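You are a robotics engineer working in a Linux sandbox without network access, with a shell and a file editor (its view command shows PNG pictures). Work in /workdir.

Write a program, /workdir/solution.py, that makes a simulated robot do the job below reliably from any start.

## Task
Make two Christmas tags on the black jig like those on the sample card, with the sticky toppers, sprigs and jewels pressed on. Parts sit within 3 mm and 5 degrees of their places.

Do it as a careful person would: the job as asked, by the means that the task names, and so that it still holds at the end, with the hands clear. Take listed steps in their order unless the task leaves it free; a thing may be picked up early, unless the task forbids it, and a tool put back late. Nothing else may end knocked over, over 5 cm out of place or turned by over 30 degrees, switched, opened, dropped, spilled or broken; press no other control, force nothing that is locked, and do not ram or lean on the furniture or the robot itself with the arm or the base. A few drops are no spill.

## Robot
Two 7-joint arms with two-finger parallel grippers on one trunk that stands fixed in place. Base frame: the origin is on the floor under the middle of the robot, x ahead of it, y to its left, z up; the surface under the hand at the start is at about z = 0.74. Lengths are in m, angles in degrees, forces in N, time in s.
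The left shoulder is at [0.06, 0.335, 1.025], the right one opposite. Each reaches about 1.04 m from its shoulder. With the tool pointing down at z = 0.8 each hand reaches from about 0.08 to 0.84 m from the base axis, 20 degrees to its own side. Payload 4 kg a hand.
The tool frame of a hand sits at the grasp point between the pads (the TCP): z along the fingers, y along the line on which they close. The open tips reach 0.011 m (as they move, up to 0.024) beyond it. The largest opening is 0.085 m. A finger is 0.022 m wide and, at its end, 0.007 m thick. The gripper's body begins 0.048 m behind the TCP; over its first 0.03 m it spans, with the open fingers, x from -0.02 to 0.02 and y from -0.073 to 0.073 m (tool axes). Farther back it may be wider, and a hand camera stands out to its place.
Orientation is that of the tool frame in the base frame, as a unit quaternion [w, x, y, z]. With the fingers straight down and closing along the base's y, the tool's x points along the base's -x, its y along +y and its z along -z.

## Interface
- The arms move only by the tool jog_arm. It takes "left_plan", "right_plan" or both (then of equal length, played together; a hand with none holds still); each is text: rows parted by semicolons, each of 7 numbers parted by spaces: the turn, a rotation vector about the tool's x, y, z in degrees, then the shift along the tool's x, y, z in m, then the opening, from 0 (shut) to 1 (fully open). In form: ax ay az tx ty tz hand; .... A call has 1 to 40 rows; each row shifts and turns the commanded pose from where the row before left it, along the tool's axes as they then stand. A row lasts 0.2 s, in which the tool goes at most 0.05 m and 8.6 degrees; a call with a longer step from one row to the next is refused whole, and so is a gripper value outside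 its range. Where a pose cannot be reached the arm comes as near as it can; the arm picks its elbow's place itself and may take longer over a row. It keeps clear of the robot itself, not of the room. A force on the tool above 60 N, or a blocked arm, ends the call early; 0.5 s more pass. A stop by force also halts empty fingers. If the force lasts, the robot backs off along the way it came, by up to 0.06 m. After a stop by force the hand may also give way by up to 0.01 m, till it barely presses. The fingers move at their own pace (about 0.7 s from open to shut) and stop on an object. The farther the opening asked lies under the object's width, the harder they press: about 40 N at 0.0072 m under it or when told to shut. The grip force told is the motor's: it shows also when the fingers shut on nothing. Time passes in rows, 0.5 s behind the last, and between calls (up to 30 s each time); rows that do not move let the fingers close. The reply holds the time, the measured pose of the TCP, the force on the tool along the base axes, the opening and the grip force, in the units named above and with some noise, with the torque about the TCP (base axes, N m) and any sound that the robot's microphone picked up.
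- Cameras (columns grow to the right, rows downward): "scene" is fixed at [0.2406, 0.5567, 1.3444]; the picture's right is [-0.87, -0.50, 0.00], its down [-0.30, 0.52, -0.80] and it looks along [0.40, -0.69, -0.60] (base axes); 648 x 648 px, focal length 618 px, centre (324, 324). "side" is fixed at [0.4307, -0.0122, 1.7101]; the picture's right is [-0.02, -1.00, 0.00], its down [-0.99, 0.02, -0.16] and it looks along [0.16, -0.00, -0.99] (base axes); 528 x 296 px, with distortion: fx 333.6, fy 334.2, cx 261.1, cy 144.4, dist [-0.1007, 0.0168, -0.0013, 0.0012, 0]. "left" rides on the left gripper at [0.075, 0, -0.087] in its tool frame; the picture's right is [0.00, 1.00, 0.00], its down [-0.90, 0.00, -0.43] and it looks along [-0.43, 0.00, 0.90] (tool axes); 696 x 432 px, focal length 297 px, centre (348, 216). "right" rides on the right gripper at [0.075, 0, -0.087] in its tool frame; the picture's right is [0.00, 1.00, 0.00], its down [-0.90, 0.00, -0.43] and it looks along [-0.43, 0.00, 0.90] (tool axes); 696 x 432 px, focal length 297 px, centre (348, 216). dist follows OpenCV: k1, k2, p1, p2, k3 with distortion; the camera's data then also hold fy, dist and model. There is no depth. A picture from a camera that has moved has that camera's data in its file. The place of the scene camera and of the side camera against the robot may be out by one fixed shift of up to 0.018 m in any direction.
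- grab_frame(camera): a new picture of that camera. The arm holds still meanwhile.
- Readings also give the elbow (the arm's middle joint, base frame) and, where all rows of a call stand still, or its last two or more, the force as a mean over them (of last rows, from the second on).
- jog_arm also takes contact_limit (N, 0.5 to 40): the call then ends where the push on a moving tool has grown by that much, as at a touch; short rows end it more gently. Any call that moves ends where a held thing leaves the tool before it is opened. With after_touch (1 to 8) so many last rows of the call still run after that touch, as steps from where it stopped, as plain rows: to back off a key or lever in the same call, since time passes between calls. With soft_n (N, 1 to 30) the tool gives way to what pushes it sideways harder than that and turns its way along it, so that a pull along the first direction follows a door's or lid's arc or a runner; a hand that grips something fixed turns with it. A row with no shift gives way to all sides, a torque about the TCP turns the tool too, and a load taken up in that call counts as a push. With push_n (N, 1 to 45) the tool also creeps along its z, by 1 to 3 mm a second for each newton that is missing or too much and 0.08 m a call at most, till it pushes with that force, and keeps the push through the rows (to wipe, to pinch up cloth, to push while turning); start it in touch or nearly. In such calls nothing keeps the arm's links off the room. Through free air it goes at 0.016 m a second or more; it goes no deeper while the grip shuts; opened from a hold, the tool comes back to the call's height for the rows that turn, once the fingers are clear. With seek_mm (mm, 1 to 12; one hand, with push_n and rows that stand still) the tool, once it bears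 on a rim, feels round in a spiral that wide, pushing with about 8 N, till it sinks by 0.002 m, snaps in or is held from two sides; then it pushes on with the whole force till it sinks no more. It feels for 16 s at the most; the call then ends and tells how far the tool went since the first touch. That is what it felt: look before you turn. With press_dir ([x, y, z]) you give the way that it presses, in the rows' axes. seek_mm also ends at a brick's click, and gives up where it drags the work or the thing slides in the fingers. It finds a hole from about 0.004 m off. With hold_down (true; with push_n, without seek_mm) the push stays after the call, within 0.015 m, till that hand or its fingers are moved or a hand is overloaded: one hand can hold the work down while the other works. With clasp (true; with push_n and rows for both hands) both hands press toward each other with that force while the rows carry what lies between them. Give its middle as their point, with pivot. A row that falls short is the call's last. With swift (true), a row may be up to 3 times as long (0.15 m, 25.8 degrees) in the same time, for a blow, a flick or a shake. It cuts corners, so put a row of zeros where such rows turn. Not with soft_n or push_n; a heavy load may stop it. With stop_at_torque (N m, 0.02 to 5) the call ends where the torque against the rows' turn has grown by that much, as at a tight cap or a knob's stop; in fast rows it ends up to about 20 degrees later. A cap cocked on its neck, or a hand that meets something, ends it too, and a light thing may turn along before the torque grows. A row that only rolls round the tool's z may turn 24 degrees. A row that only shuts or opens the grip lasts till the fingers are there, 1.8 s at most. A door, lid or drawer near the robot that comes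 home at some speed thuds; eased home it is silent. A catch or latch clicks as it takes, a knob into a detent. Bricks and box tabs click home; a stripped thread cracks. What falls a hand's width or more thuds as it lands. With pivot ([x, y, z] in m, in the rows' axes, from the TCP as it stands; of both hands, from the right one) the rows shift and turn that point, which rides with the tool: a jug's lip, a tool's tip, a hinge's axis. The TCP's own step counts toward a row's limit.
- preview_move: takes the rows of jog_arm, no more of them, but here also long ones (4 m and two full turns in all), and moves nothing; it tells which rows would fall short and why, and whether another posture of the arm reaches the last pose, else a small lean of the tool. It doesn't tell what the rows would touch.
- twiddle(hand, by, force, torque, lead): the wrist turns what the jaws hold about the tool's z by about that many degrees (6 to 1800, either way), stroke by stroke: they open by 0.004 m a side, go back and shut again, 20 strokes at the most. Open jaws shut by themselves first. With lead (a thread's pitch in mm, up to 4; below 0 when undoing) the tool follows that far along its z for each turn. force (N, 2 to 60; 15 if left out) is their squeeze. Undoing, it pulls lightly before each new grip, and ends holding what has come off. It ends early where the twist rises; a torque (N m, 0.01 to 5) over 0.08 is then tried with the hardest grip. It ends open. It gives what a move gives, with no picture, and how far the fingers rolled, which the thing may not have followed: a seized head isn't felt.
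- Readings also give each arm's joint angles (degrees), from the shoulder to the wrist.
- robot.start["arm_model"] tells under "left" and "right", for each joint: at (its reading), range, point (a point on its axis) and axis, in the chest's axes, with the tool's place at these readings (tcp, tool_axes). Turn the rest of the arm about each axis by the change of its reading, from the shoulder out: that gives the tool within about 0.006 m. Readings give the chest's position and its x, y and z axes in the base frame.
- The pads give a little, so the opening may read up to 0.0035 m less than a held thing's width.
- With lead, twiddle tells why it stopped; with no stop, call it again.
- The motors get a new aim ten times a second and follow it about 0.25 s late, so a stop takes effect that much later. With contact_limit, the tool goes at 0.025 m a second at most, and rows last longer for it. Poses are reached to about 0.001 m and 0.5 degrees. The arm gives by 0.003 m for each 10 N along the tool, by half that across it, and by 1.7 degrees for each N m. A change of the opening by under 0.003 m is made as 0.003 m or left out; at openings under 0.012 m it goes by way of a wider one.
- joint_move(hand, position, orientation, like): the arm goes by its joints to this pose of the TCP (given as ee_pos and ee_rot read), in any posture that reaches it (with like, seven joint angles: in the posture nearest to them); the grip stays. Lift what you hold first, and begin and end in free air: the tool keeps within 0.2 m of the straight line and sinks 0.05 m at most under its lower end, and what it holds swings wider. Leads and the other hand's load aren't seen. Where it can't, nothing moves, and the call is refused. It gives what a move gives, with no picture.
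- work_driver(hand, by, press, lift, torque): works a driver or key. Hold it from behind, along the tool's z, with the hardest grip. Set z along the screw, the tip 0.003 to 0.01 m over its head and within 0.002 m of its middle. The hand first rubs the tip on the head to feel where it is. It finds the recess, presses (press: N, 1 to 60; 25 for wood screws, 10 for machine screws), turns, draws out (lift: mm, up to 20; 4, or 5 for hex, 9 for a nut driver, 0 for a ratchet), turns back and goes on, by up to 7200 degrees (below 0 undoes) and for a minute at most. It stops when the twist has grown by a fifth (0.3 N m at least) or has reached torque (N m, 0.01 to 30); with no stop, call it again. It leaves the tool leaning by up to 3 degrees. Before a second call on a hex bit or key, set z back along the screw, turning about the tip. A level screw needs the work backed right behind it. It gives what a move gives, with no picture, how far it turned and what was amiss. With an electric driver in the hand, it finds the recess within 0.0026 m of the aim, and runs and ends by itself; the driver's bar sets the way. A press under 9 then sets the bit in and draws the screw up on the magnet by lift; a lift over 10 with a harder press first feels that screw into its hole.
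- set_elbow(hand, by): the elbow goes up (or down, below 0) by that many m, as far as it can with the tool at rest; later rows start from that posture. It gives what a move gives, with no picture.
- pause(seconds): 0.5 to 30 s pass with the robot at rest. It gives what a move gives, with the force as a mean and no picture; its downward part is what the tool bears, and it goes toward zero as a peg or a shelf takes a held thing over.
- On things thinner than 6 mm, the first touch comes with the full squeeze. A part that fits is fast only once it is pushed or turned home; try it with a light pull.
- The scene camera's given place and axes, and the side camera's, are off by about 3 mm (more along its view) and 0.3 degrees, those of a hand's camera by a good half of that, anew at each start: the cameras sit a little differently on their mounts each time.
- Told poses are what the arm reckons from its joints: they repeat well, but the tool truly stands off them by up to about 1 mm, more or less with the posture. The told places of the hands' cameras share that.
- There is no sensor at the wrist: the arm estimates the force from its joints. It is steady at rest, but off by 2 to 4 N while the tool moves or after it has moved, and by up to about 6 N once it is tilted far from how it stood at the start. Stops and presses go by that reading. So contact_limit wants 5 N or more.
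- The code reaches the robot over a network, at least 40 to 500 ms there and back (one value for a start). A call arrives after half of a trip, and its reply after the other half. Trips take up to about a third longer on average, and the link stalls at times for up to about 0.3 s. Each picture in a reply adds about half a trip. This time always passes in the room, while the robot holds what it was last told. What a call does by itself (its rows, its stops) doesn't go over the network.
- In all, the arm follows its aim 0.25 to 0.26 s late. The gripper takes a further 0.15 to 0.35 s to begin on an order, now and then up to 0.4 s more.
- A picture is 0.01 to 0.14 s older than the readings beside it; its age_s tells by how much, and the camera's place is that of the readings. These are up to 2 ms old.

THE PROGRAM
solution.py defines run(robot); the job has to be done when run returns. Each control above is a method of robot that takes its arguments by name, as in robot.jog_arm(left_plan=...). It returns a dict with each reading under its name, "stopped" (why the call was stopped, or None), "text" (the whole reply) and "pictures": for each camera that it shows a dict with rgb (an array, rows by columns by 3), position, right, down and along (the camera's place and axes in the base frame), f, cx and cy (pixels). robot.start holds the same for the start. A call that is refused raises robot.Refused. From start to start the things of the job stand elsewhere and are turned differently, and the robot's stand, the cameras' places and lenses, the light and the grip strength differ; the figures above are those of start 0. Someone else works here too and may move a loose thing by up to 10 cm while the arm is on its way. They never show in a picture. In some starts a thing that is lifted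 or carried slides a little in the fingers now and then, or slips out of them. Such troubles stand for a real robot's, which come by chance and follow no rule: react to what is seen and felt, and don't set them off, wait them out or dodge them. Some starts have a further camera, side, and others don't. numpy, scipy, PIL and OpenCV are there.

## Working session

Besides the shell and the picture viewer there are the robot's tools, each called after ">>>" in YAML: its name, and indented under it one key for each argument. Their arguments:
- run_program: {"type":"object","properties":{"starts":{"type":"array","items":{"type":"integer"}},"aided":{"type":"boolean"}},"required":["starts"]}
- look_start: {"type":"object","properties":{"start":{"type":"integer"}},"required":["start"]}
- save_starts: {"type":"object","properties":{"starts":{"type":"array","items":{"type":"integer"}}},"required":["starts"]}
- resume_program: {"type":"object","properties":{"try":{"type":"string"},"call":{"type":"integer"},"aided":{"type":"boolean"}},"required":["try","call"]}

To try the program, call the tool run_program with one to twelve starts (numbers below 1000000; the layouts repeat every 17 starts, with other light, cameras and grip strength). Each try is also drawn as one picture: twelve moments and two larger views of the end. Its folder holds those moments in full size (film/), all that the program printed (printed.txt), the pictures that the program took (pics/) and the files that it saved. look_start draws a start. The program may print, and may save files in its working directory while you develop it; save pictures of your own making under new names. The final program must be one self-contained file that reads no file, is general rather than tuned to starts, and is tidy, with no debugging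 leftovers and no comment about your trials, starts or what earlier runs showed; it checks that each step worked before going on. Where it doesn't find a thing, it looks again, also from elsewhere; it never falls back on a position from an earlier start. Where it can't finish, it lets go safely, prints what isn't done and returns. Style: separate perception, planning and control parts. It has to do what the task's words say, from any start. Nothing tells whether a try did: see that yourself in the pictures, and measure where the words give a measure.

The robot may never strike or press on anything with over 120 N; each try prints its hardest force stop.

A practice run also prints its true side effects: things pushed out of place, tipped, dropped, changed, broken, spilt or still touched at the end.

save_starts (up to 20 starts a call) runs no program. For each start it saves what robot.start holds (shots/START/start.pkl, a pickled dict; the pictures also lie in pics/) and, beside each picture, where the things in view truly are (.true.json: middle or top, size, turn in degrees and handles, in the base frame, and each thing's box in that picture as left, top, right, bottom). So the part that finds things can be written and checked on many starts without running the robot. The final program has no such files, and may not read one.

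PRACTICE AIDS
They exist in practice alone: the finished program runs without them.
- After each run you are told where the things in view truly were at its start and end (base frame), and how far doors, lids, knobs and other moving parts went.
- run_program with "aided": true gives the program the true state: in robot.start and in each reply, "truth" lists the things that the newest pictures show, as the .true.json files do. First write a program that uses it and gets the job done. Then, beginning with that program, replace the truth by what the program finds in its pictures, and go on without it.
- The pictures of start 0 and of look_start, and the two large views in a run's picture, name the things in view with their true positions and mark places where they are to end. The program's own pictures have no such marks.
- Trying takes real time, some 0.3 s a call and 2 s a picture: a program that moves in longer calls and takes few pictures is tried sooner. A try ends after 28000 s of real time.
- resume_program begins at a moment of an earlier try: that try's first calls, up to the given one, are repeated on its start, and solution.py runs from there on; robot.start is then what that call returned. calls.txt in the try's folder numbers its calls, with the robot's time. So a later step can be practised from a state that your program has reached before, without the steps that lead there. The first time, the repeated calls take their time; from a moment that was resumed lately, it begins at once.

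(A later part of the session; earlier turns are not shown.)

```bash
cd /workdir && cat src/f_job.py
```

```text
# --------------------------------------------------------------------------------------
# The job
# --------------------------------------------------------------------------------------

PRESS_FORCE = 5.5
DABS = (0.65, 0.45, 0.25)  # a press can shear the glue off again, so dabs with these shares of its force follow it
PEELS = np.radians([(15, 0), (-15, 0), (0, 25), (24, 0), (0, 40), (-24, 0), (0, 60)] * 2)  # rocks and twists
TRIES = 10
BENCH_DEPTH = 0.26  # beyond the jig's middle stand the leaflets
CARRY_HEIGHT = TABLE + 0.036
SEARCH_SPOTS = [(0.04, 0.19), (0.1, 0.27), (-0.04, 0.27), (0.04, 0.08), (-0.08, 0.12), (0.04, -0.05), (0.04, -0.19)]
SAMPLE_TAGS = {RAINBOW_TAG: [0.006, 0.043, CARD_TOP, 0], BURGUNDY_TAG: [0.006, -0.043, CARD_TOP, 0]}
SAMPLE_STATIONS = [(180, 0, 0, 0.09), (0, 0.03, 0, 0.06), (0, 0, 0, 0.09), (180, 0, 0.04, 0.09), (0, 0, 0.04, 0.07),
                   (0, 0, -0.04, 0.07), (180, 0, -0.04, 0.09)]
NUDGES = MM * np.array([(0, 0), (0, 1), (0, -1), (1, 0), (-1, 0), (0, 0), (0, 1.5), (0, -1.5)])
BARE_SPOT = [-0.15, 0, PEDESTAL_TOP]  # over the free bench before the jig
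BOARD_MIDDLE = np.array([-0.015, 0.02, 0, 0])  # a bare spot on the left board
BOARD_DRAG = 0.017    # outward, and twice at most
PAST_THE_JIG = 0.062  # a tag whose middle lies this far ahead of the jig's can be taken by its end
BRUSH_HEIGHT = 11 * MM  # of the fingertips over a tag's underside
BRUSH_OPENING = 20 * MM
CLOSE_STATIONS = [(0.07, np.pi / 2), (0, np.pi / 2), (0, 0)]  # the hand's way out from a part, and its yaw
LEVELS = TABLE + np.array([PEDESTAL_TOP, 11 * MM, 0])
LOOSE_SHAPES = list(dict.fromkeys(part.shape for part in TAGS + sum(TRIMMINGS.values(), [])))


@dataclass(eq=False)
class Task:
    """One part to put in its place: a tag on its pad, or a trimming on its tag."""
    part: Part
    base: "Task"                # the task of the tag under it; None for a tag
    place: np.ndarray           # in the frame of the tag, or of the jig
    sample: np.ndarray          # where its like lies on the sample card
    pose: np.ndarray = None     # where it lies, once it is in its place
    left_at: np.ndarray = None  # where a hand last had it
    snags: tuple = ()           # spots where the fingers could not go down beside it
    portrait: tuple = None      # of a tag: a hand's pose and its view from there, when all on it was in order
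    failures: int = 0
    laid: bool = False
    pressed: bool = False

    @property
    def has_footing(self):
        return self.base is None or self.base.laid

    @property
    def settled(self):
        return self.laid and self.has_footing

    @property
    def done(self):
        return self.settled and (self.base is None or self.pressed)

    def __str__(self):
        return self.part.shape.name + (f" on the {self.base}" if self.base else "")


class Job:
    def __init__(self, robot):
        self.robot = robot
        self.arms = {side: Arm(robot, side) for side in (1, -1)}
        self.jig = self.card = None
        self.tasks = []
        self.board_yaw = {1: 0.0, -1: 0.0}
        self.board_drags = {1: 0, -1: 0}

    def arm(self, side):
        """The arm of this side, with the other one out of its way."""
        self.arms[-side].park()
        return self.arms[side]

    def side_of(self, point):
        return 1 if point[1] > self.jig[1] else -1

    def target(self, task):
        return compose(task.base.pose if task.base else self.jig, task.place)

    # ---- Getting to know the bench ----

    def find_fixture(self, shape, spots):
        """Look down on spots in turn till the shape is seen."""
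        for x, y in spots:
            arm = self.arm(1 if y > 0 else -1)
            view = arm.look_from(np.array([x, y, TABLE + 0.22, easy_yaw(arm.side, (x, y))]))
            found = search(shape, view, np.array([x + 0.05, y, TABLE, 0]), 0.22, np.radians(32))
            if found and found[0][1] > SURE:
                return found[0][0]
        raise Trouble(f"the {shape.name} was not found")

    def calibrate(self, arm):
        """Learn the arm's height error by touching a pad, and its camera's place and colour cast
        from views of the jig with the hand turned different ways."""
        pad = compose(self.jig, [0, arm.side * PAD_OFFSET, PAD_TOP + tip_reach(0), 0])
        arm.travel(pad + [0, 0, 0.025, 0], 0)
        if not arm.feel_down(pad[2] - 0.02, step=4 * MM):
            raise Trouble("the jig was not felt")
        arm.rise_to(arm.pose[2] + 3 * MM)
        if not arm.feel_down(arm.pose[2] - 3 * MM - OVERSHOOT):
            raise Trouble("the jig was not felt")
        arm.set_height(arm.pose[2] - pad[2])

        rows, places, yaws = [], [], []
        for yaw in np.radians([0, 180, 90, 135, 45]):
            view = arm.look_from(self.jig + [0, 0, 0.125, arm.side * yaw])
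            pose, _ = track(JIG, view, self.jig, reach=12 * MM, swing=np.radians(3))
            pose = refine(JIG, [view], pose, free_height=True)
            if JIG.quality(view, pose) > SURE:
                rows.append(np.c_[-view.tool[1], np.eye(3)[:, :2]])
                places.append(pose[:3] - TABLE * UP)
                yaws.append(pose[3])
            if len(rows) == 2:
                solution = np.linalg.lstsq(np.vstack(rows), np.concatenate(places), rcond=None)[0]
                arm.mount_error, arm.gains = solution[:3], colour_gains(view, pose)
                self.jig = np.r_[solution[3:], TABLE, np.mean(yaws)]
                return
        raise Trouble("the jig was not seen clearly")

    def read_sample(self, tag):
        """Add the tasks for one tag, with the places that its trimmings have on the sample."""
        kinds = TRIMMINGS[tag.shape]
        guess = compose(self.card, SAMPLE_TAGS[tag.shape])
        arm, views = self.arm(self.side_of(guess)), []
        for yaw, dx, dy, z in SAMPLE_STATIONS:
            views.append(arm.look_from(np.r_[guess[:2] + [dx, dy], TABLE + z, np.radians(yaw)]))
            found = len(views) > 2 and read_trimmings(tag.shape, [part.shape for part in kinds], views, guess)
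            if found:
                sample, poses = found
                base = Task(tag, None, np.array([0, arm.side * PAD_OFFSET, PAD_TOP, 0]), sample)
                self.tasks.append(base)
                self.tasks += [Task(part, base, relative(sample, pose), pose) for part, pose in zip(kinds, poses)]
                return
        raise Trouble(f"the sample of the {tag.shape.name} could not be read")

    def prepare(self):
        for arm in self.arms.values():
            arm.unfold()
        self.jig = self.find_fixture(JIG, [(0.55, -0.02), (0.5, 0.15), (0.5, -0.2), (0.65, 0.1), (0.4, -0.05)])
        spots = self.jig[:2] + [(0.08, 0), (0.08, 0.08), (0.08, -0.08), (0, 0.2), (0, -0.2)]
        self.card = self.find_fixture(SAMPLE_CARD, spots)
        for tag in TAGS:
            self.calibrate(self.arm(self.side_of(compose(self.card, SAMPLE_TAGS[tag.shape]))))
            self.read_sample(tag)

    # ---- Finding a loose part ----

    def settled_things(self):
        """Shapes and poses of the sample's parts and of those in their places."""
        return ([(task.part.shape, task.sample) for task in self.tasks]
                + [(task.part.shape, task.pose) for task in self.tasks if task.settled])

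    def may_be_loose(self, shape, view, pose):
        """Whether a sighting is on the bench and not of a settled thing of this shape."""
        return relative(self.jig, pose)[0] < BENCH_DEPTH and all(
            apart(along_sight(view, shape, pose, place[2]), place) > 6 * MM
            for other, place in self.settled_things() if other.name == shape.name)

    def is_clear(self, pose):
        """Whether a pose lies outside all settled trimmings."""
        trimmings = [(other, place) for other, place in self.settled_things()
                     if not other.is_large and pose[2] < place[2] + 3 * MM]
        return bool(np.all(np.linalg.norm(footprints(trimmings) - pose[:2], axis=1) >= 2 * MM))

    def is_on_jig(self, pose):
        return JIG.spans(self.jig, pose)

    def is_raised(self, pose):
        """Whether a part at pose is on a pedestal."""
        return not self.is_on_jig(pose) and pose[2] > LEVELS[:2].mean()

    def stations(self, task, side):
        """Hand poses to look for a part from, each with the radius to search."""
        if task.left_at is not None:
            for yaw in (0, np.pi / 2):
                yield np.r_[task.left_at[:2], TABLE + 0.11, yaw], 0.08
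        for x, y in SEARCH_SPOTS:
            yield np.r_[compose(self.jig, [x, side * y, 0, 0])[:2], TABLE + 0.15, np.pi / 2], 0.2

    def sightings(self, task):
        """Yield (arm, view, pose) wherever the part seems to lie, looking from more and more
        places: first for one on its pedestal, then for one that fell."""
        side, front, tried = self.side_of(self.target(task)), task.part.shape, []
        passes = [(front, LEVELS[:1], np.radians(24), SURE), (front, LEVELS, np.pi, LIKELY)]
        if front.back and task.failures:
            passes.append((front.back, LEVELS, np.pi, SURE))
        for spot, radius in self.stations(task, side):
            arm = self.arm(side if abs(spot[1] - self.jig[1]) < 0.06 else self.side_of(spot))
            view = arm.look_from(spot * [1, 1, 1, arm.side])
            for shape, levels, yaw_range, enough in passes:
                found = [item for z in levels
                         for item in search(shape, view, np.r_[spot[:2], z, self.board_yaw[side]], radius, yaw_range, 8)
                         if item[1] > enough and self.may_be_loose(shape, view, item[0])]
                for pose, _ in sorted(found, key=lambda item: -item[1])[:2]:
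                    if all(apart(along_sight(view, shape, pose, place[2]), place) > 8 * MM for place in tried):
                        tried.append(pose)
                        yield arm, view, pose

    def neighbours(self, view, shape, pose):
        """Shapes and poses of the parts on pedestals round a shape at pose."""
        middle = np.r_[pose[:2], LEVELS[0], self.board_yaw[self.side_of(pose)]]
        return [(other, place) for other in LOOSE_SHAPES for place, quality in search(other, view, middle, 0.09)
                if quality > SURE and self.is_raised(place) and self.may_be_loose(other, view, place)
                and apart(along_sight(view, other, place, pose[2]), pose) > shape.radius / 2 + 6 * MM]

    def find_board(self, side):
        spots = [compose(self.jig, [x, side * y, 0, 0])[:2] for x, y in ((0.02, 0.19), (-0.04, 0.25), (0.08, 0.25))]
        return self.find_fixture(BOARDS[side], spots)

    def obstacles(self, task):
        """Points that cover the jig's pins and the other trimmings that are in their places."""
        laid = [(other.part.shape, other.pose) for other in self.tasks
                if other.base and other.settled and other is not task]
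        return footprints([(JIG, self.jig), *laid], TABLE + PAD_TOP + 1 * MM)

    def first_in_reach(self, arm, plans, ends):
        """The first of plans with which the arm can go down to the part at all of ends(plan), or None."""
        refused = []
        for plan in plans:
            tcps = [compose(end, plan.grip.pose) for end in ends(plan)]
            yaws = np.array([plan.grip.pitch] + [tcp[3] for tcp in tcps])
            if any(np.abs(wrap(yaws - other)).max() < np.radians(10) for other in refused):
                continue
            if arm.can_reach([(tcp + [0, 0, z, 0], plan.grip.pitch) for tcp in tcps for z in (0.02, 0, 0.02)]):
                return plan
            refused.append(yaws)
            if len(refused) > 12:
                break
        return None

    def plan(self, arm, task, source, things):
        """The best transfer that the arm can make past things that stand round the part, or None."""
        target, fixed = self.target(task), self.obstacles(task)
        near_source = np.vstack([footprints(things, source[2] + 1.5 * MM), *task.snags])
        plans = plan_transfers(task.part, arm.side, source, target, near_source, fixed, self.is_raised(source))
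        return self.first_in_reach(arm, plans, lambda plan: (source + [0, 0, 0, plan.spin], target))

    def approach(self, arm, task, view, guess):
        """Hover over a part that seems to lie on its pedestal and look again. Returns its pose and a plan, or None."""
        shape = task.part.shape
        plan = self.plan(arm, task, guess, self.neighbours(view, shape, guess))
        if plan is None:
            return None
        sightings = []
        for go_there in (self.stand_aside, self.hover):
            go_there(arm, plan, guess)
            close = arm.look()
            found = search(shape, close, guess, 10 * MM, np.radians(8), 1)
            if not found or found[0][1] < LIKELY:
                return None
            sightings.append((close, found[0][0]))
        pose, views = triangulate(shape, sightings), [seen for seen, _ in sightings]
        qualities = [shape.quality(seen, pose) for seen in views]
        if (max(qualities) < SURE or min(qualities) < LIKELY or abs(pose[2] - LEVELS[0]) > 5 * MM
                or not shape.shows_this_side(views, pose)):
            return None
        return refine(shape, [close], along_sight(close, shape, pose, LEVELS[0]), 0.4 * MM), plan

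    def identify(self, task, views, guess):
        """The task's part as it lies near guess, face up or down, and its pose with its tilts; or None."""
        for part in [task.part] + ([task.part.face_down()] if task.base else []):
            shape = part.shape
            pose = locate(shape, views, np.r_[guess[:2], LEVELS[1], 0],
                          lambda pose: self.may_be_loose(shape, views[0], pose[:4]) and self.is_clear(pose))
            if (pose is not None and np.median([shape.quality(view, pose) for view in views]) > SURE
                    and shape.shows_this_side(views, pose)):
                return part, pose
        return None

    def examine(self, arm, task, guess):
        """Look from all sides at a part that may have fallen. Returns its pose and a plan, or None."""
        views = [arm.look_from(np.r_[guess[0], guess[1] + arm.side * out, TABLE + 0.075, arm.side * yaw])
                 for out, yaw in CLOSE_STATIONS]
        found = self.identify(task, views, guess)
        if found is None:
            return None
        part, pose = found
        board = self.find_board(arm.side)
        things = [(JIG, self.jig), (SAMPLE_CARD, self.card), (BOARDS[arm.side], board),
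                  *self.settled_things(), *self.neighbours(views[0], part.shape, pose[:4])]
        pose = grounded(part.shape, pose, terrain(things))
        plan = self.plan_fallen(self.arm(arm.side), task, part, pose, board, things)
        return plan and (pose[:4], plan)

    def plan_fallen(self, arm, task, part, pose, board, things):
        """A transfer for a part that lies well. Else a rescue: of a trimming to the bare spot, and
< truncated lines 285-332 >
...p, arm.pose) > 5 * MM or abs(wrap(tcp[3] - arm.pose[3])) > np.radians(10):
            arm.move(*arm.route(tcp, plan.grip.pitch, tcp[2] + 0.02))
        else:
            arm.move((tcp, plan.grip.pitch))

    # ---- Handling a part ----

    def find(self, task):
        """An arm that has seen the part from close by, the part's pose, and a plan for it."""
        for arm, view, guess in self.sightings(task):
            undisturbed = task.left_at is None and self.is_raised(guess)
            found = (undisturbed and self.approach(arm, task, view, guess)) or self.examine(arm, task, guess)
            if found:
                return arm, *found
        if task.base and task.left_at is not None:
            found = isinstance(task.part.shape, Jewel) and self.find_by_change(task)
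            if found:
                return found
            self.brush(task.base)
        task.failures += 2
        raise Trouble("it was not found within reach")

    def find_by_change(self, task):
        """As find, or None, for a jewel that fell on a topper of its own colour: by what has changed on the tag."""
        shape, (station, before) = task.part.shape, task.base.portrait
        topper = max((other for other in self.tasks if other.base is task.base),
                     key=lambda other: other.part.shape.radius)
        if not topper.laid:
            return None
        arm = self.arm(self.side_of(topper.pose))
        pose = newcomer(shape, before, arm.look_from(station), topper.part.shape, topper.pose)
        plan = pose is not None and self.plan(arm, task, pose, self.settled_things())
        if not plan:
            return None
        plan.gap *= 2
        return arm, pose, plan

    def brush(self, tag):
        """Pass the fingers along a tag, just over its trimmings, to topple one that stands on its edge."""
        arm = self.arm(self.side_of(tag.pose))
        start, end = (compose(tag.pose, [x, 0, BRUSH_HEIGHT + tip_reach(BRUSH_OPENING), 0]) for x in (-0.065, 0.045))
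        pitch = least_pitch(arm.side, end)
        start[2] = end[2] = tag.pose[2] + BRUSH_HEIGHT + tip_drop(BRUSH_OPENING, pitch)
        arm.travel(start + [0, 0, 0.02, 0], BRUSH_OPENING)
        arm.move((start, pitch), step=4 * MM)
        arm.shift(end - start, 4 * MM)

    def seize(self, arm, task, pose, plan):
        """Grip the part that lies at pose. The plan's grip becomes the grip as it came to be."""
        grip, rescue = plan.grip, isinstance(plan, Rescue)
        raised = self.is_raised(pose) and not rescue
        if raised and task.part.shape.symmetry == 1 and task.left_at is None:
            self.board_yaw[arm.side] = pose[3]
        self.hover(arm, plan, pose)
        task.left_at = pose = pose + [0, 0, 0, plan.spin]
        tcp = compose(pose, grip.pose)
        clear = max(pose[2] + task.part.shape.height, TABLE + PAD_TOP) + (10 if rescue else 5) * MM
        arm.feel_down(clear + tip_drop(grip.width, grip.pitch), step=4 * MM)
        arm.settle(np.r_[tcp[:2], arm.pose[2], tcp[3]], 0.6 * MM)
        if raised:
            stopped = arm.feel_down(tcp[2], step=2 * MM)
            excess = (arm.pose[2] - tcp[2]) * stopped
        else:
            stopped = arm.feel_down(tcp[2] - OVERSHOOT)
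            excess = arm.tip_height - pose[2] - rescue * grip.clearance
            if stopped and excess > -2.5 * MM and not rescue:
                pose[2], tcp[2] = pose[2] + excess, tcp[2] + excess
        task.snags += (finger_middles(arm.pose, arm.width),)
        if excess > 2.2 * MM:
            raise Trouble("the fingers met something on the way down")
        if raised or (task.base and not rescue):
            arm.settle(tcp, 0.5 * MM)
        if not arm.grasp(grip.width, 6 * MM * rescue):
            raise Trouble("the fingers did not close on it")
        task.snags, grip.pose = (), relative(pose, arm.pose)
        if task.base and self.is_on_jig(pose) and pose[2] > TABLE + PAD_TOP:
            arm.wiggle()

    def sight_in_hand(self, arm, task, grip):
        """The grip as it is seen to be now; as it was made, if the part can't be made out.
        Notes where the tag under the part lies."""
        view, gripped = arm.look(), compose(arm.pose, inverse(grip.pose))
        if task.base:
            self.sight_tag(task.base, view)
        floor = min(self.target(task)[2], gripped[2])
        pose, quality = track_held(task.part.shape.in_hand, view, gripped, arm.pose[3], floor)
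        return Grip(relative(pose, arm.pose), grip.pitch, grip.width) if quality > LIKELY else grip

    def lay(self, arm, task, plan):
        """Carry the held part to its place, line it up by sight and lower it till it touches."""
        stand_off = plan.grip.depth if task.base else 0  # beside a pad there is room for the fingertips
        above = compose(compose(self.target(task), plan.offset), plan.grip.pose) + [0, 0, stand_off + 11 * MM, 0]
        carry = CARRY_HEIGHT + plan.grip.depth + plan.grip.pose[2]
        arm.move(*arm.route(above, plan.grip.pitch, carry), step=0.02)
        grip = self.sight_in_hand(arm, task, plan.grip)
        for nudge in NUDGES:
            offset = plan.offset + np.r_[turn(grip.pose[3]) @ [*nudge, 0], 0]
            tcp = compose(compose(self.target(task), offset), grip.pose) + [0, 0, stand_off, 0]
            arm.settle(tcp + [0, 0, 8.5 * MM, 0])
            if task.base and not arm.feel_down(tcp[2] + 3 * MM, step=2 * MM):
                arm.settle(np.r_[tcp[:2], arm.pose[2], tcp[3]])
            arm.feel_down(tcp[2] - OVERSHOOT)
            grip = self.sight_in_hand(arm, task, plan.grip)
            error = relative(compose(self.target(task), offset), compose(arm.pose, inverse(grip.pose)))
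            if error[2] < stand_off + 2 * MM:
                if task.base and misfit(error) > 0.6:
                    tcp = compose(compose(self.target(task), offset), grip.pose)
                    arm.settle(np.r_[tcp[:2], arm.pose[2], tcp[3]])
                return
            arm.rise_to(tcp[2] + 8.5 * MM)
        raise Trouble("it would not go down in its place")

    def unsettle(self, tag):
        """Note that the trimmings on this tag may be knocked loose and want pressing again."""
        for task in self.tasks:
            if task.base is tag:
                task.pressed = False

    def set_straight(self, arm, task, plan):
        """Put a fallen part that is held down on its spot. To turn it over, it changes hands."""
        arm.rest_place, task.left_at = (compose(plan.spot, plan.grip.pose), plan.grip.pitch), plan.spot
        if plan.turn_over:
            giver, arm = arm, self.arms[-arm.side]
            arm.take_over(giver, *cross_grip(task.part.shape.back, plan.grip), plan.spot[:3])
        arm.put_down()

    def drag(self, arm, plan):
        self.hover(arm, plan, plan.start)
        arm.feel_down(compose(plan.start, plan.grip.pose)[2] - OVERSHOOT, step=2 * MM)
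        arm.bear_down(arm.pose[2], 4)
        for leg in plan.legs:
            if arm.shift(leg, 4 * MM, force=15):
                break
        arm.ease_off(0.01)

    def put_on(self, task):
        arm, pose, plan = self.find(task)
        self.unsettle(task.base or task)
        if isinstance(plan, Drag):
            task.left_at, task.snags = pose + sum(plan.legs), ()
            self.drag(arm, plan)
            raise Trouble("room had to be made round it first")
        self.seize(arm, task, pose, plan)
        if isinstance(plan, Rescue):
            self.set_straight(arm, task, plan)
            raise Trouble("it had to be set straight first")
        self.lay(arm, task, plan)
        arm.release()
        task.left_at = arm.pose

    def stays_behind(self, arm, task, pose, touch, dabs=()):
        """Lift the fingers off a part that they bear on. Returns whether it is still where it lay."""
        shape, loaded = task.part.shape, arm.look()
        arm.ease_off(4.5 * MM, dabs)
        if came_along(shape, pose, (task.base.part.shape, task.base.pose), loaded, arm.look()):
            return False
        arm.move((overlook(pose, touch), touch.pitch), step=0.01)
        return track(shape, arm.look(), pose)[1] > LIKELY

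    def peel_off(self, arm, task, pose, touch):
        """Free the fingers from a part that they have lifted: put it back, then rock or twist them on its top."""
        shape, tcp = task.part.shape, compose(pose, touch.pose)
        top = tcp + [0, 0, shape.height - touch.clearance, 0]
        if arm.width > touch.width + 1 * MM:
            arm.move((tcp, touch.pitch), step=4 * MM)
            arm.set_opening(arm.width + 2 * RELEASE_GAP)
        for rock, twist in PEELS:
            arm.move((top + [0, 0, 1.5 * MM, 0], touch.pitch), step=4 * MM)
            arm.set_opening(0)
            arm.bear_down(top[2], 9)
            if rock:
                arm.rock(rock, min(shape.radius / 2, FINGER_HALF_WIDTH))
            else:
                arm.twist(twist, pose)
            if self.stays_behind(arm, task, pose, touch):
                return

    def press_on(self, task):
        """Press a laid trimming onto its tag from above, and see to it that it stays behind.
        A jewel clings less to fingers that sit astride it, if they are stiff enough for that."""
        shape, arm = task.part.shape, self.arm(self.side_of(task.base.pose))
        opening = CROWN_OPENING if isinstance(shape, Jewel) and arm.stiff_fingers else 0.0
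        touch = plan_press(shape, arm.side, task.pose, self.obstacles(task), opening)
        if touch is None:
            raise Trouble("it is out of reach")
        above = overlook(task.pose, touch)
        arm.rise_to(above[2])
        arm.set_opening(0)  # a narrow opening comes out truest from shut
        arm.opening = opening
        arm.move(*arm.route(above, touch.pitch, above[2]))
        pose, quality = track(shape, arm.look(), task.pose)
        if quality < LIKELY:
            raise Trouble("it is not seen where it was laid")
        tcp = compose(pose, touch.pose)
        arm.move((tcp + [0, 0, 4.5 * MM, 0], touch.pitch), step=0.01)
        arm.settle(tcp + [0, 0, 2.5 * MM, 0], 0.5 * MM)
        arm.bear_down(tcp[2], PRESS_FORCE)
        if arm.splayed:
            arm.stiff_fingers = False
            arm.set_opening(opening + 2 * RELEASE_GAP)
            arm.ease_off(0.01)
            raise Trouble("it pushed the fingers apart")
        if not self.stays_behind(arm, task, pose, touch, DABS):
            task.laid = False
            self.unsettle(task.base)
            self.peel_off(arm, task, pose, touch)
            raise Trouble("it clung to the fingers")

    # ---- Checking ----

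    def place_views(self, task):
        """Yield views of a task's place from different sides."""
        tag = task.base or task
        middle, arm = (self.target(tag) + self.target(task)) / 2, self.arm(self.side_of(self.target(tag)))
        for dy, yaw in ((0, 0), (0, np.pi / 2), (0.03, 0), (0, np.pi)):
            yield arm.look_from(np.r_[middle[:2] + [0.03 * np.cos(yaw), dy], TABLE + 0.085, arm.side * yaw])

    def sight_tag(self, tag, view):
        """Whether a tag is seen lying flat between its pins. If so, notes where it lies."""
        shape, target = tag.part.shape, self.target(tag)
        pose, quality = track(shape, view, target, reach=3 * MM, swing=np.radians(3))
        free = refine(shape, [view], pose, 0.4 * MM, free_height=True)
        seated = quality > SURE and free[2] < target[2] + 1.9 * MM and misfit(relative(target, pose)) < 0.7
        if seated:
            tag.pose = pose
        return seated

    def inspect(self, task):
        """Look whether the part and its tag are in their places, and note it."""
        tag, errors, tag_seen = task.base or task, [], False
        for view in self.place_views(task):
            if not self.sight_tag(tag, view):
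                continue
            tag_seen = True
            if task is tag:
                break
            pose, quality = track(task.part.shape, view, self.target(task))
            if quality > SURE:
                errors.append(relative(self.target(task), pose))
                if len(errors) > 1 or misfit(errors[0]) < 0.5:
                    break
        tag.laid = tag_seen
        if not tag_seen:
            tag.pose = None
        elif task.base:
            error = np.mean(errors, axis=0) if errors else None
            task.laid = bool(errors) and misfit(error) < (0.7 if task.failures < 3 and not task.laid else 0.85)
            task.pose = compose(self.target(task), error) if task.laid else None
        in_order = tag.laid and task.laid
        if in_order:
            tag.portrait = self.arms[self.side_of(tag.pose)].pose, view
        return in_order

    # ---- The whole ----

    def advance(self, task):
        """Take a task one step on, and check that step: lay the part, or else press it on."""
        if task.failures and self.inspect(task) and task.done:
            return
        if not task.has_footing:
            raise Trouble("its tag is not on the pins")
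        if task.laid:
            self.press_on(task)
            task.pressed = True
        else:
            self.put_on(task)
        if not self.inspect(task):
            raise Trouble("it is not in its place")

    def let_go(self, task):
        """Put back what a hand still holds, and lift the hands clear."""
        for arm in self.arms.values():
            if arm.held_width is not None:
                with suppress(Trouble, self.robot.Refused):
                    if arm.holding():
                        arm.put_down()
                task.left_at = arm.pose
                arm.release()
            with suppress(Trouble):
                arm.rise_to(arm.CLEAR_HEIGHT)

    def next_task(self):
        """Lay the parts in the leaflet's order, then press them on, tag by tag and the jewels first."""
        waiting = [task for task in self.tasks if task.has_footing and not task.done and task.failures < TRIES]
        to_lay = sorted((task for task in waiting if not task.laid), key=lambda task: task.part.step)
        return next(iter(to_lay + waiting[::-1]), None)

    def work(self):
        self.prepare()
        for task in iter(self.next_task, None):
            try:
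                self.advance(task)
            except (Trouble, self.robot.Refused) as trouble:
                print(f"{task}: {trouble}")
                task.failures += 1
                self.let_go(task)
        for arm in self.arms.values():
            arm.park()

    def run(self):
        try:
            self.work()
        except (Trouble, self.robot.Refused) as trouble:
            print(f"Stopped: {trouble}")
        missing = [str(task) for task in self.tasks if not task.done]
        if sum(task.base is None for task in self.tasks) < len(TAGS):
            print("Not done: both tags")
        else:
            print("Not done: " + ", ".join(missing) if missing else "Both tags are made.")


def run(robot):
    Job(robot).run()
```

```bash
cd /workdir && diff -r tmp/src_v14 src; echo ------; diff -r tmp/src_v13 tmp/src_v14
```

```text
diff -r tmp/src_v14/c_models.py src/c_models.py
561a562,578
> def newcomer(shape, before, after, base, pose):
>     """Where a round shape has come to lie on a base near pose, between two views from one place; or None."""
>     level, maps = pose[2] + base.height, []
>     for view in (before, after):
>         pose, _ = track(base, view, pose)
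>         points, rgb, _ = view.from_above(pose, base.radius + shape.radius, level, shape.map_step)
>         maps.append(np.log(rgb + 20))
>     ratio = maps[1] - maps[0]
>     change = np.linalg.norm(ratio - ndimage.median_filter(ratio, (25, 25, 1)), axis=-1)
>     on_base = cKDTree(footprints([(base, pose)])).query(points[..., :2])[0] < 1.5 * MM
>     disc = shape.drawing.render(shape.map_step)[1].astype(np.float32)
>     spot = cv2.filter2D(np.minimum(change, 0.3), -1, disc / disc.sum())[on_base]
>     if spot.max() < 2 * np.median(spot) + 0.03:
>         return None
>     return along_sight(after, shape, np.r_[points[on_base][np.argmax(spot)] - 0.7 * shape.height * UP, 0], level)
> 
> 
diff -r tmp/src_v14/f_job.py src/f_job.py
36a37
>     portrait: tuple = None      # of a tag: a hand's pose and its view from there, when all on it was in order
231c232
<         near_source = np.vstack([fixed, footprints(things, source[2] + 1.5 * MM), *task.snags])
---
>         near_source = np.vstack([footprints(things, source[2] + 1.5 * MM), *task.snags])
345d345
<         task.failures += 2
346a347,349
>             found = isinstance(task.part.shape, Jewel) and self.find_by_change(task)
>             if found:
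>                 return found
347a351
>         task.failures += 2
349a354,368
>     def find_by_change(self, task):
>         """As find, or None, for a jewel that fell on a topper of its own colour: by what has changed on the tag."""
>         shape, (station, before) = task.part.shape, task.base.portrait
>         topper = max((other for other in self.tasks if other.base is task.base),
>                      key=lambda other: other.part.shape.radius)
>         if not topper.laid:
>             return None
>         arm = self.arm(self.side_of(topper.pose))
>         pose = newcomer(shape, before, arm.look_from(station), topper.part.shape, topper.pose)
>         plan = pose is not None and self.plan(arm, task, pose, self.settled_things())
>         if not plan:
>             return None
>         plan.gap *= 2
>         return arm, pose, plan
> 
515a535
>             task.laid = False
560c580,583
<         return tag.laid and task.laid
---
>         in_order = tag.laid and task.laid
>         if in_order:
>             tag.portrait = self.arms[self.side_of(tag.pose)].pose, view
>         return in_order
------
diff -r tmp/src_v13/d_planning.py tmp/src_v14/d_planning.py
201c201
<                     + 2 * (spin != 0) + awkwardness(side, taking) + crowding(taking, grip, APPROACH_GAP, near_source))
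---
>                     + 5 * (spin != 0) + awkwardness(side, taking) + crowding(taking, grip, APPROACH_GAP, near_source))
diff -r tmp/src_v13/e_control.py tmp/src_v14/e_control.py
199,200c199,200
<     def ease_off(self, height, dab=0.0):
<         """Take back the push and rise by height. In between, dab once more with this share of the push."""
---
>     def ease_off(self, height, dabs=()):
>         """Take back the push and rise by height. In between, dab with each of these shares of the push."""
203c203
<         again = [hop, -hop, dab * strain, rest, rest, -dab * strain] if dab else []
---
>         again = [shift for dab in dabs for shift in (hop, -hop, dab * strain, rest, rest, -dab * strain)]
diff -r tmp/src_v13/f_job.py tmp/src_v14/f_job.py
6c6
< DAB = 0.65  # a press can shear the glue off again, so a dab with this share of its force follows it
---
> DABS = (0.65, 0.45, 0.25)  # a press can shear the glue off again, so dabs with these shares of its force follow it
463c463
<     def stays_behind(self, arm, task, pose, touch, dab=0.0):
---
>     def stays_behind(self, arm, task, pose, touch, dabs=()):
466c466
<         arm.ease_off(4.5 * MM, dab)
---
>         arm.ease_off(4.5 * MM, dabs)
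515c515
<         if not self.stays_behind(arm, task, pose, touch, DAB):
---
>         if not self.stays_behind(arm, task, pose, touch, DABS):
```

```bash
cd /workdir && cp tmp/solution_v14.py solution.py && cat runs/112_start106/printed.txt | tail -60; ls runs/112_start106 runs/112_start106/film | head -40
```

```text
gains [0.82023457 0.97993819 1.2976293 ]
by change (array([ 0.55849905, -0.07226142,  0.7634    ,  0.        ]), Transfer(grip=Grip(pose=array([ 0.        ,  0.        ,  0.0252974 , -0.78539816]), pitch=np.float64(0.0), width=np.float64(0.011844038584874672)), gap=np.float64(0.007), spin=np.float64(0.0), offset=array([-0.00049497, -0.00049497,  0.        ,  0.        ]))) [[0.559, -0.073, 0.766]]
silver jewel on the rainbow tag: it would not go down in its place
silver jewel on the rainbow tag: its tag is not on the pins
rainbow tag: the fingers met something on the way down
rainbow tag: the fingers did not close on it
rainbow tag: it would not go down in its place
rainbow tag: the fingers did not close on it
rainbow tag: it slipped from the fingers
rainbow tag: it had to be set straight first
rainbow tag: it would not go down in its place
rainbow tag: it would not go down in its place
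rainbow tag: it would not go down in its place
rainbow tag: it would not go down in its place
Not done: both tags
BONDS tilt 80 moved on the tag, mm: white jo 0.0, fir spri 0.4, berry sp 0.4
runs/112_start106:
calls.txt
film
film.png
pics
printed.txt
solution.py

runs/112_start106/film:
00_0s.png
01_58s.png
02_106s.png
03_171s.png
04_269s.png
05_415s.png
06_574s.png
07_808s.png
08_1004s.png
09_1250s.png
10_1460s.png
11_1797s.png
```

```bash
cd /workdir && sed -n 280,336p src/f_job.py; cat src/e_control.py
```

```text
        plan = self.plan_fallen(self.arm(arm.side), task, part, pose, board, things)
        return plan and (pose[:4], plan)

    def plan_fallen(self, arm, task, part, pose, board, things):
        """A transfer for a part that lies well. Else a rescue: of a trimming to the bare spot, and
        of a tag to its block, as its edges are too thin for a good grip on flat ground."""
        if is_level(pose) and part is task.part and (task.base or self.is_raised(pose) or self.is_on_jig(pose)):
            plan = self.plan(arm, task, pose[:4], things)
            if plan:
                return plan
        if task.base:
            spot = compose(self.jig, [*BARE_SPOT, pose[3]])
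        else:
            spot = compose(board, [*MM * np.array(TAG_BLOCKS[arm.side]), PEDESTAL_TOP + 8 * MM, 0])
        plans = plan_rescues(part, arm.side, pose, spot, terrain(things), task.snags)
        plan = self.first_in_reach(arm, plans, lambda plan: (pose, spot))
        if task.base is None and (plan is None or task.snags):
            return self.plan_drag(arm.side, part.shape, pose, board, things) or plan
        if plan and is_level(pose) and part is not task.part:
            plan.turn_over = plan.grip.pitch == 0 and np.hypot(*plan.grip.pose[:2]) < part.shape.radius / 2 + 2 * MM
        return plan

    def plan_drag(self, side, shape, pose, board, things):
        """Make room round a fallen tag: draw the board aside where the tag leans in the gap, else
        draw the tag off the jig's far end or onto the bare bench. None where none of that would help."""
        foot, (x, y) = spread(pose, shape.foot), relative(self.jig, pose)[:2]
        if BOARDS[side].spans(board, pose) or not JIG.spans(self.jig, foot, margin=0.03):
            return None
        if not is_level(pose) and BOARDS[side].spans(board, foot, margin=10 * MM) and self.board_drags[side] < 2:
            self.board_drags[side] += 1
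            shape, pose = BOARDS[side], compose(board, BOARD_MIDDLE * [1, side, 1, 1])
            shifts = [(0, side * BOARD_DRAG)]
        elif BOARDS[side].spans(board, foot, margin=-3 * MM):
            return None
        elif not is_level(pose) and 0 < x < PAST_THE_JIG - 10 * MM:  # a guide pin bars the other way
            shifts = [(PAST_THE_JIG - x, 0)]
        else:
            shifts = [(BARE_SPOT[0] - x, 0), (0, -0.3 * y)]
        touch = plan_press(shape, side, pose[:4], footprints(things, pose[2] + shape.height))
        legs = [np.r_[turn(self.jig[3]) @ [*shift, 0], 0] for shift in shifts]
        return touch and Drag(touch, 0, start=pose[:4], legs=legs)

    def stand_aside(self, arm, plan, pose):
        """Go to where the part is seen from another angle than from right over it."""
        tcp = compose(np.r_[pose[:2], LEVELS[0] + 0.042, pose[3] + plan.spin], plan.grip.pose)
        ways = [compose(tcp, [0, dy, 0, 0]) for dy in (-0.055, 0.055)]
        arm.travel(min(ways, key=lambda way: apart(way, SHOULDER * [1, arm.side, 1])), MAX_OPENING)

    def hover(self, arm, plan, pose):
        """Bring the opened fingers over a part, clear of anything on a pedestal."""
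        tcp = compose(np.r_[pose[:2], LEVELS[0] + 0.02 + plan.grip.depth, pose[3] + plan.spin], plan.grip.pose)
        arm.opening = min(plan.grip.width + 2 * plan.gap, MAX_OPENING)
        if apart(tcp, arm.pose) > 5 * MM or abs(wrap(tcp[3] - arm.pose[3])) > np.radians(10):
            arm.move(*arm.route(tcp, plan.grip.pitch, tcp[2] + 0.02))
        else:
            arm.move((tcp, plan.grip.pitch))

# --------------------------------------------------------------------------------------
# Control
# --------------------------------------------------------------------------------------

OVERSHOOT = 6 * MM  # how far past a surface a hand aims so as to feel it
MEETING = np.array([0.45, 0.0, 0.98])  # where a part goes from hand to hand
CORNER_PITCH = np.radians(35)  # with it, the corners of one hand's pads fit between the other's


class Arm:
    """One arm with its gripper and camera. side is 1 for the left and -1 for the right."""
    ROWS_PER_CALL = 40
    ROW_TURN = np.radians(8)
    CLEAR_HEIGHT = TABLE + 0.085
    TOUCH = 6.0
    GIVE = 0.72 * MM  # the aim runs ahead of the tool by this for each newton
    PUSH_LEAN = 0.28  # a push that is aimed straight down also drives outward from the shoulder

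    def __init__(self, robot, side):
        self.robot, self.side = robot, side
        self.name = "left" if side > 0 else "right"
        self.height_error = 0.0
        self.mount_error = np.zeros(3)
        self.gains = np.ones(3)
        self.reading = robot.start
        self.aim = self.tool
        self.opening = MAX_OPENING
        self.held_width = None
        self.rest_place = None  # pose and pitch at which the held thing can be put down
        self.strain = np.zeros(4)
        self.stiff_fingers = True

    @property
    def tool(self):
        """The measured place and axes of the TCP."""
        w, x, y, z = self.reading[self.name + "_ee_rot"]
        place = np.array(self.reading[self.name + "_ee_pos"]) - self.height_error * UP
        return place, Rotation.from_quat([x, y, z, w]).as_matrix()

    @staticmethod
    def _stance(tool):
        """Pose and pitch for a place and axes."""
        place, axes = tool
        return np.r_[place, np.arctan2(-axes[0, 1], axes[1, 1])], np.arctan2(-axes[2, 0], -axes[2, 2])

    @property
    def pose(self):
        return self._stance(self.tool)[0]

    @property
    def pitch(self):
        return self._stance(self.aim)[1]

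    @property
    def width(self):
        return self.reading[self.name + "_grip_width"]

    @property
    def splayed(self):
        """Whether the opened fingers are being pushed apart."""
        return 0 < self.opening < self.width - 0.95 * MM

    @property
    def upward_force(self):
        return self.reading[self.name + "_wrist_force"][2]

    @property
    def tip_height(self):
        pose, pitch = self._stance(self.tool)
        return pose[2] - tip_drop(self.width, pitch)

    def _path(self, stops, step):
        """Places and axes, a row apart, from the aim through stops, each a pose and a pitch."""
        path, (pose, pitch) = [], self._stance(self.aim)
        here = np.r_[pose[:3], unwound(self.side, pose[3]), pitch]
        for pose, pitch in stops:
            there = np.r_[pose[:3], unwound(self.side, pose[3]), pitch]
            way = there - here
            count = max(np.linalg.norm(way[:3]) / step, np.linalg.norm(way[3:]) / self.ROW_TURN)
            for point in np.linspace(here, there, int(count) + 2)[1:]:
                path.append((point[:3] - beyond_reach(self.side, point[:4], point[4]), tool_axes(*point[3:])))
            here = there
        return path

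    def _plan(self, path):
        rows = []
        for (start, axes), (end, end_axes) in zip([self.aim] + path, path):
            spin = Rotation.from_matrix(axes.T @ end_axes).as_rotvec(degrees=True)
            row = *spin, *(end - start) @ axes, self.opening / MAX_OPENING
            rows.append(" ".join(f"{value:.6f}" for value in row))
        return {self.name + "_plan": ";".join(rows)}

    def _play(self, path, **options):
        """Run a path. Returns why it was stopped, or None."""
        stopped = None
        for first in range(0, len(path), self.ROWS_PER_CALL):
            piece = path[first:first + self.ROWS_PER_CALL]
            self.reading = self.robot.jog_arm(**self._plan(piece), **options)
            stopped = self.reading["stopped"]
            self.aim = self.tool if stopped else piece[-1]
            if stopped:
                break
        if self.held_width is not None and not self.holding():
            raise Trouble("it slipped from the fingers")
        return stopped

    def move(self, *stops, step=0.03):
        """Go through stops in free air and come to rest."""
        for allowed in (2.5 * MM, 5 * MM):
            path = self._path(stops, step)
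            stopped = self._play(path + path[-1:])
            miss = np.linalg.norm(self.tool[0] - path[-1][0])
            if not stopped and miss < allowed:
                return
            self.aim, stops = self.tool, stops[-1:]
            only_let_go = stopped and "left the tool" in stopped and self.held_width is None
            if (stopped or miss > 10 * MM) and not only_let_go:
                break
        raise Trouble(f"the {self.name} arm did not get there ({stopped or 'it fell short'})")

    def shift(self, by, step, force=TOUCH):
        """Shift and turn the aim gently. Returns whether this force stopped the hand."""
        aim, pitch = self._stance(self.aim)
        return bool(self._play(self._path([(aim + by, pitch)], step), contact_limit=force))

    def can_reach(self, stops):
        path = self._path(stops, 0.1)
        path = path[::-(len(path) // self.ROWS_PER_CALL + 1)][::-1]
        return "fall short" not in self.robot.preview_move(**self._plan(path))["text"]

    def route(self, pose, pitch, height=CLEAR_HEIGHT):
        """Stops that lead up to height, across, and down to pose."""
        here, own_pitch = self._stance(self.aim)
        stops = [(np.r_[here[:2], height, here[3]], own_pitch)] if here[2] < height - 1 * MM else []
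        if pose[2] < height:
            stops.append((np.r_[pose[:2], height, pose[3]], pitch))
        return stops + [(pose, pitch)]

    def travel(self, pose, opening=None):
        """Take the empty hand to pose, as upright as its reach allows."""
        self.rise_to(self.CLEAR_HEIGHT)
        self.opening = self.opening if opening is None else opening
        self.move(*self.route(pose, least_pitch(self.side, pose)))

    def rise_to(self, z, step=0.015):
        pose, pitch = self._stance(self.aim)
        if pose[2] < z - 1 * MM:
            self.move((np.r_[pose[:2], z, pose[3]], pitch), step=step)

    def settle(self, pose, tolerance=0.4 * MM):
        """Nudge the aim till the measured pose is at pose, or something is in the way."""
        for gain in (1.0, 0.7, 0.7, 0.7):
            error = np.r_[(pose - self.pose)[:3], wrap(pose[3] - self.pose[3])]
            if np.abs(error[:3]).max() < tolerance and abs(error[3]) < np.radians(0.6):
                return
            if self.shift(gain * error, 2 * MM):
                return

    def feel_down(self, z, step=1 * MM):
        """Lower the TCP toward z. Returns whether something stopped it."""
        return self.shift(np.array([0, 0, z - self.pose[2], 0]), step)

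    def glide(self, *shifts):
        """Shift the aim slowly by each of these in turn, whatever the hand feels."""
        aim, pitch = self._stance(self.aim)
        path = self._path([(aim + shift, pitch) for shift in np.cumsum(shifts, axis=0)], 1.5 * MM)
        self._play(path + path[-1:])

    def bear_down(self, z, force):
        """Lower the TCP to z, where it meets a thing, and stay pushing on that with about this force."""
        way = np.r_[turn(bearing(self.side, self.pose)) @ [-self.PUSH_LEAN, 0, -1], 0]
        unloaded, missing, gap = self.upward_force, force, self.pose[2] - z
        for _ in range(3):
            self.glide([0, 0, -gap, 0], missing * self.GIVE * way)
            self.strain = self.strain + missing * self.GIVE * way
            missing, gap = force - (self.upward_force - unloaded), 0
            if missing < force / 4 or self.splayed:
                return
        self.ease_off(0.01)
        raise Trouble("nothing was felt under the fingers")

    def _sway(self, stops):
        if not any(beyond_reach(self.side, *stop).any() for stop in stops):
            self._play(self._path(stops, 3 * MM))

    def rock(self, angle, edge):
        """Pitch the hand about the line across its fingertips that lies edge from their middle."""
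        aim, pitch = self._stance(self.aim)
        pivot = np.array([np.sign(angle) * edge, 0, tip_reach(self.width)])
        self._sway([(aim + np.r_[(self.aim[1] - tool_axes(aim[3], other)) @ pivot, 0], other)
                    for other in np.linspace(pitch, pitch + angle, 6)[1:]])

    def twist(self, angle, pivot):
        """Turn the hand about the upright line through pivot, away from the wrist's stop and back."""
        aim, pitch = self._stance(self.aim)
        lever, yaws = (self.pose - pivot)[:3], self.side * angle * (1 - np.abs(np.linspace(-1, 1, 13)[1:]))
        self._sway([(aim + np.r_[turn(yaw) @ lever - lever, yaw], pitch) for yaw in yaws])

    def ease_off(self, height, dabs=()):
        """Take back the push and rise by height. In between, dab with each of these shares of the push."""
        strain, self.strain = self.strain, np.zeros(4)
        hop, rest = np.r_[1.5 * MM * UP, 0], np.zeros(4)
        again = [shift for dab in dabs for shift in (hop, -hop, dab * strain, rest, rest, -dab * strain)]
        self.glide(-strain, *again, np.r_[height * UP, 0])

    def wiggle(self, angle=np.radians(5)):
        """Turn the hand to and fro, which loosens a held thing that is stuck down."""
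        aim, pitch = self._stance(self.aim)
        stops = [(aim + [0, 0, 0.5 * MM, yaw], pitch) for yaw in (angle, angle, -angle, -angle, 0)]
        self._play(self._path(stops, 2 * MM))

    def set_opening(self, opening):
        """Move the fingers, and wait till they are there or have closed on something."""
        self.opening = float(np.clip(opening, 0, MAX_OPENING))
        for _ in range(3):
            self._play([self.aim])
            if abs(self.width - self.opening) < 1.5 * MM or self.holding():
                return

    def grasp(self, width, leeway=0.0):
        """Close on a thing of this width, or narrower by up to leeway. Returns whether one is
        held; if not, the fingers are open again."""
        opening = self.opening
        for expected in width - 3 * MM * np.arange(leeway // (3 * MM) + 1):
            self.set_opening(expected - SQUEEZE)
            if self.holding():
                break
        if self.holding() and abs(self.width - expected) < 3 * MM + leeway / 3:
            self.held_width, self.rest_place = self.width, (self.pose, self.pitch)
            return True
        self.set_opening(opening)
        return False

    def holding(self):
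        return self.width > self.opening + 1 * MM and self.reading[self.name + "_grip_force"] > 4

    def release(self, gap=RELEASE_GAP):
        if self.held_width is not None:
            opening, self.held_width = self.held_width + 2 * gap, None
            self.set_opening(opening)

    def put_down(self):
        """Carry the held thing over its rest place, lower it till it touches and let it go."""
        pose, pitch = self.rest_place
        above = pose + [0, 0, 0.01, 0]
        self.move(*self.route(above, pitch, max(above[2], self.pose[2]) + 0.015), step=0.02)
        self.settle(above)
        self.feel_down(TABLE + tip_drop(self.width, pitch) - OVERSHOOT, step=2 * MM)
        self.release()

    def roll(self, angle):
        """Turn the hand about its fingers' axis."""
        place, axes = self.aim
        path = [(place, axes @ turn(part)) for part in np.linspace(0, angle, int(abs(angle) / self.ROW_TURN) + 2)]
        self._play(path[1:] + path[-1:])

    def take_over(self, giver, spot, width, ground):
        """Take a thing from the other hand, crosswise and from its far side, which turns it over.
        spot is the middle of its near side in the giver's tool frame; ground is where it may be put down."""
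        yaw, pitch, back = self.side * np.pi / 2, CORNER_PITCH - np.pi / 2, np.array([0, self.side, 0, 0])
        for arm in (self, giver):
            arm.rise_to(MEETING[2])
        giver.move((np.r_[MEETING, -yaw], -np.pi / 2), step=0.02)
        giver.roll(self.side * np.pi / 2)
        corner = giver.tool[0] + giver.tool[1] @ spot + 2.2 * MM * UP
        deepest = min(giver.width / 2 - 5 * MM, 3 * MM)  # past the thing, before the corner jams between the pads
        tcp = np.r_[corner - tool_axes(yaw, pitch) @ [FINGER_HALF_WIDTH, 0, tip_reach(width)], yaw]
        try:
            self.opening = width + 2 * APPROACH_GAP
            self.move((tcp + 0.06 * back, pitch), (tcp + 12 * MM * back, pitch), step=0.02)
            for depth in (deepest, deepest - 1.5 * MM):
                self.settle(tcp + 10 * MM * back)
                self.shift(-(10 * MM + depth) * back, 1 * MM)
                if self.grasp(width):
                    break
            else:
                raise Trouble("the other hand could not take it")
            self.rest_place = np.r_[ground + tip_drop(width, CORNER_PITCH) * UP, 0], CORNER_PITCH
            giver.release()
        finally:
            self.move((tcp + 0.06 * back, pitch), step=0.01)
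            giver.roll(-self.side * np.pi / 2)
            (giver if giver.held_width is None else self).park()

    def look(self):
        picture = dict(self.robot.grab_frame(camera=self.name)["pictures"][self.name])
        picture["position"] = np.array(picture["position"]) - self.height_error * UP
        return View(picture, self.tool, self.width, self.mount_error, self.gains)

    def look_from(self, pose):
        self.travel(pose, MAX_OPENING)
        return self.look()

    def set_height(self, error):
        """Take in that the arm's heights read this much too high."""
        self.height_error += error
        self.aim = (self.aim[0] - error * UP, self.aim[1])

    @property
    def parking(self):
        return np.array([0.42, 0.38 * self.side, 1.0, np.radians(40) * self.side])

    def park(self):
        if apart(self.pose, self.parking) > 0.02:
            self.travel(self.parking)

    def unfold(self):
        """Go to the parking place in the elbow-out posture that unwound() counts on."""
        axes = tool_axes(self.parking[3], 0)
        x, y, z, w = Rotation.from_matrix(axes).as_quat()
        try:
            self.reading = self.robot.joint_move(hand=self.name, position=self.parking[:3].tolist(),
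                                                 orientation=[w, x, y, z], like=ELBOW_OUT)
            self.aim = self.tool
        except self.robot.Refused:
            self.park()
```

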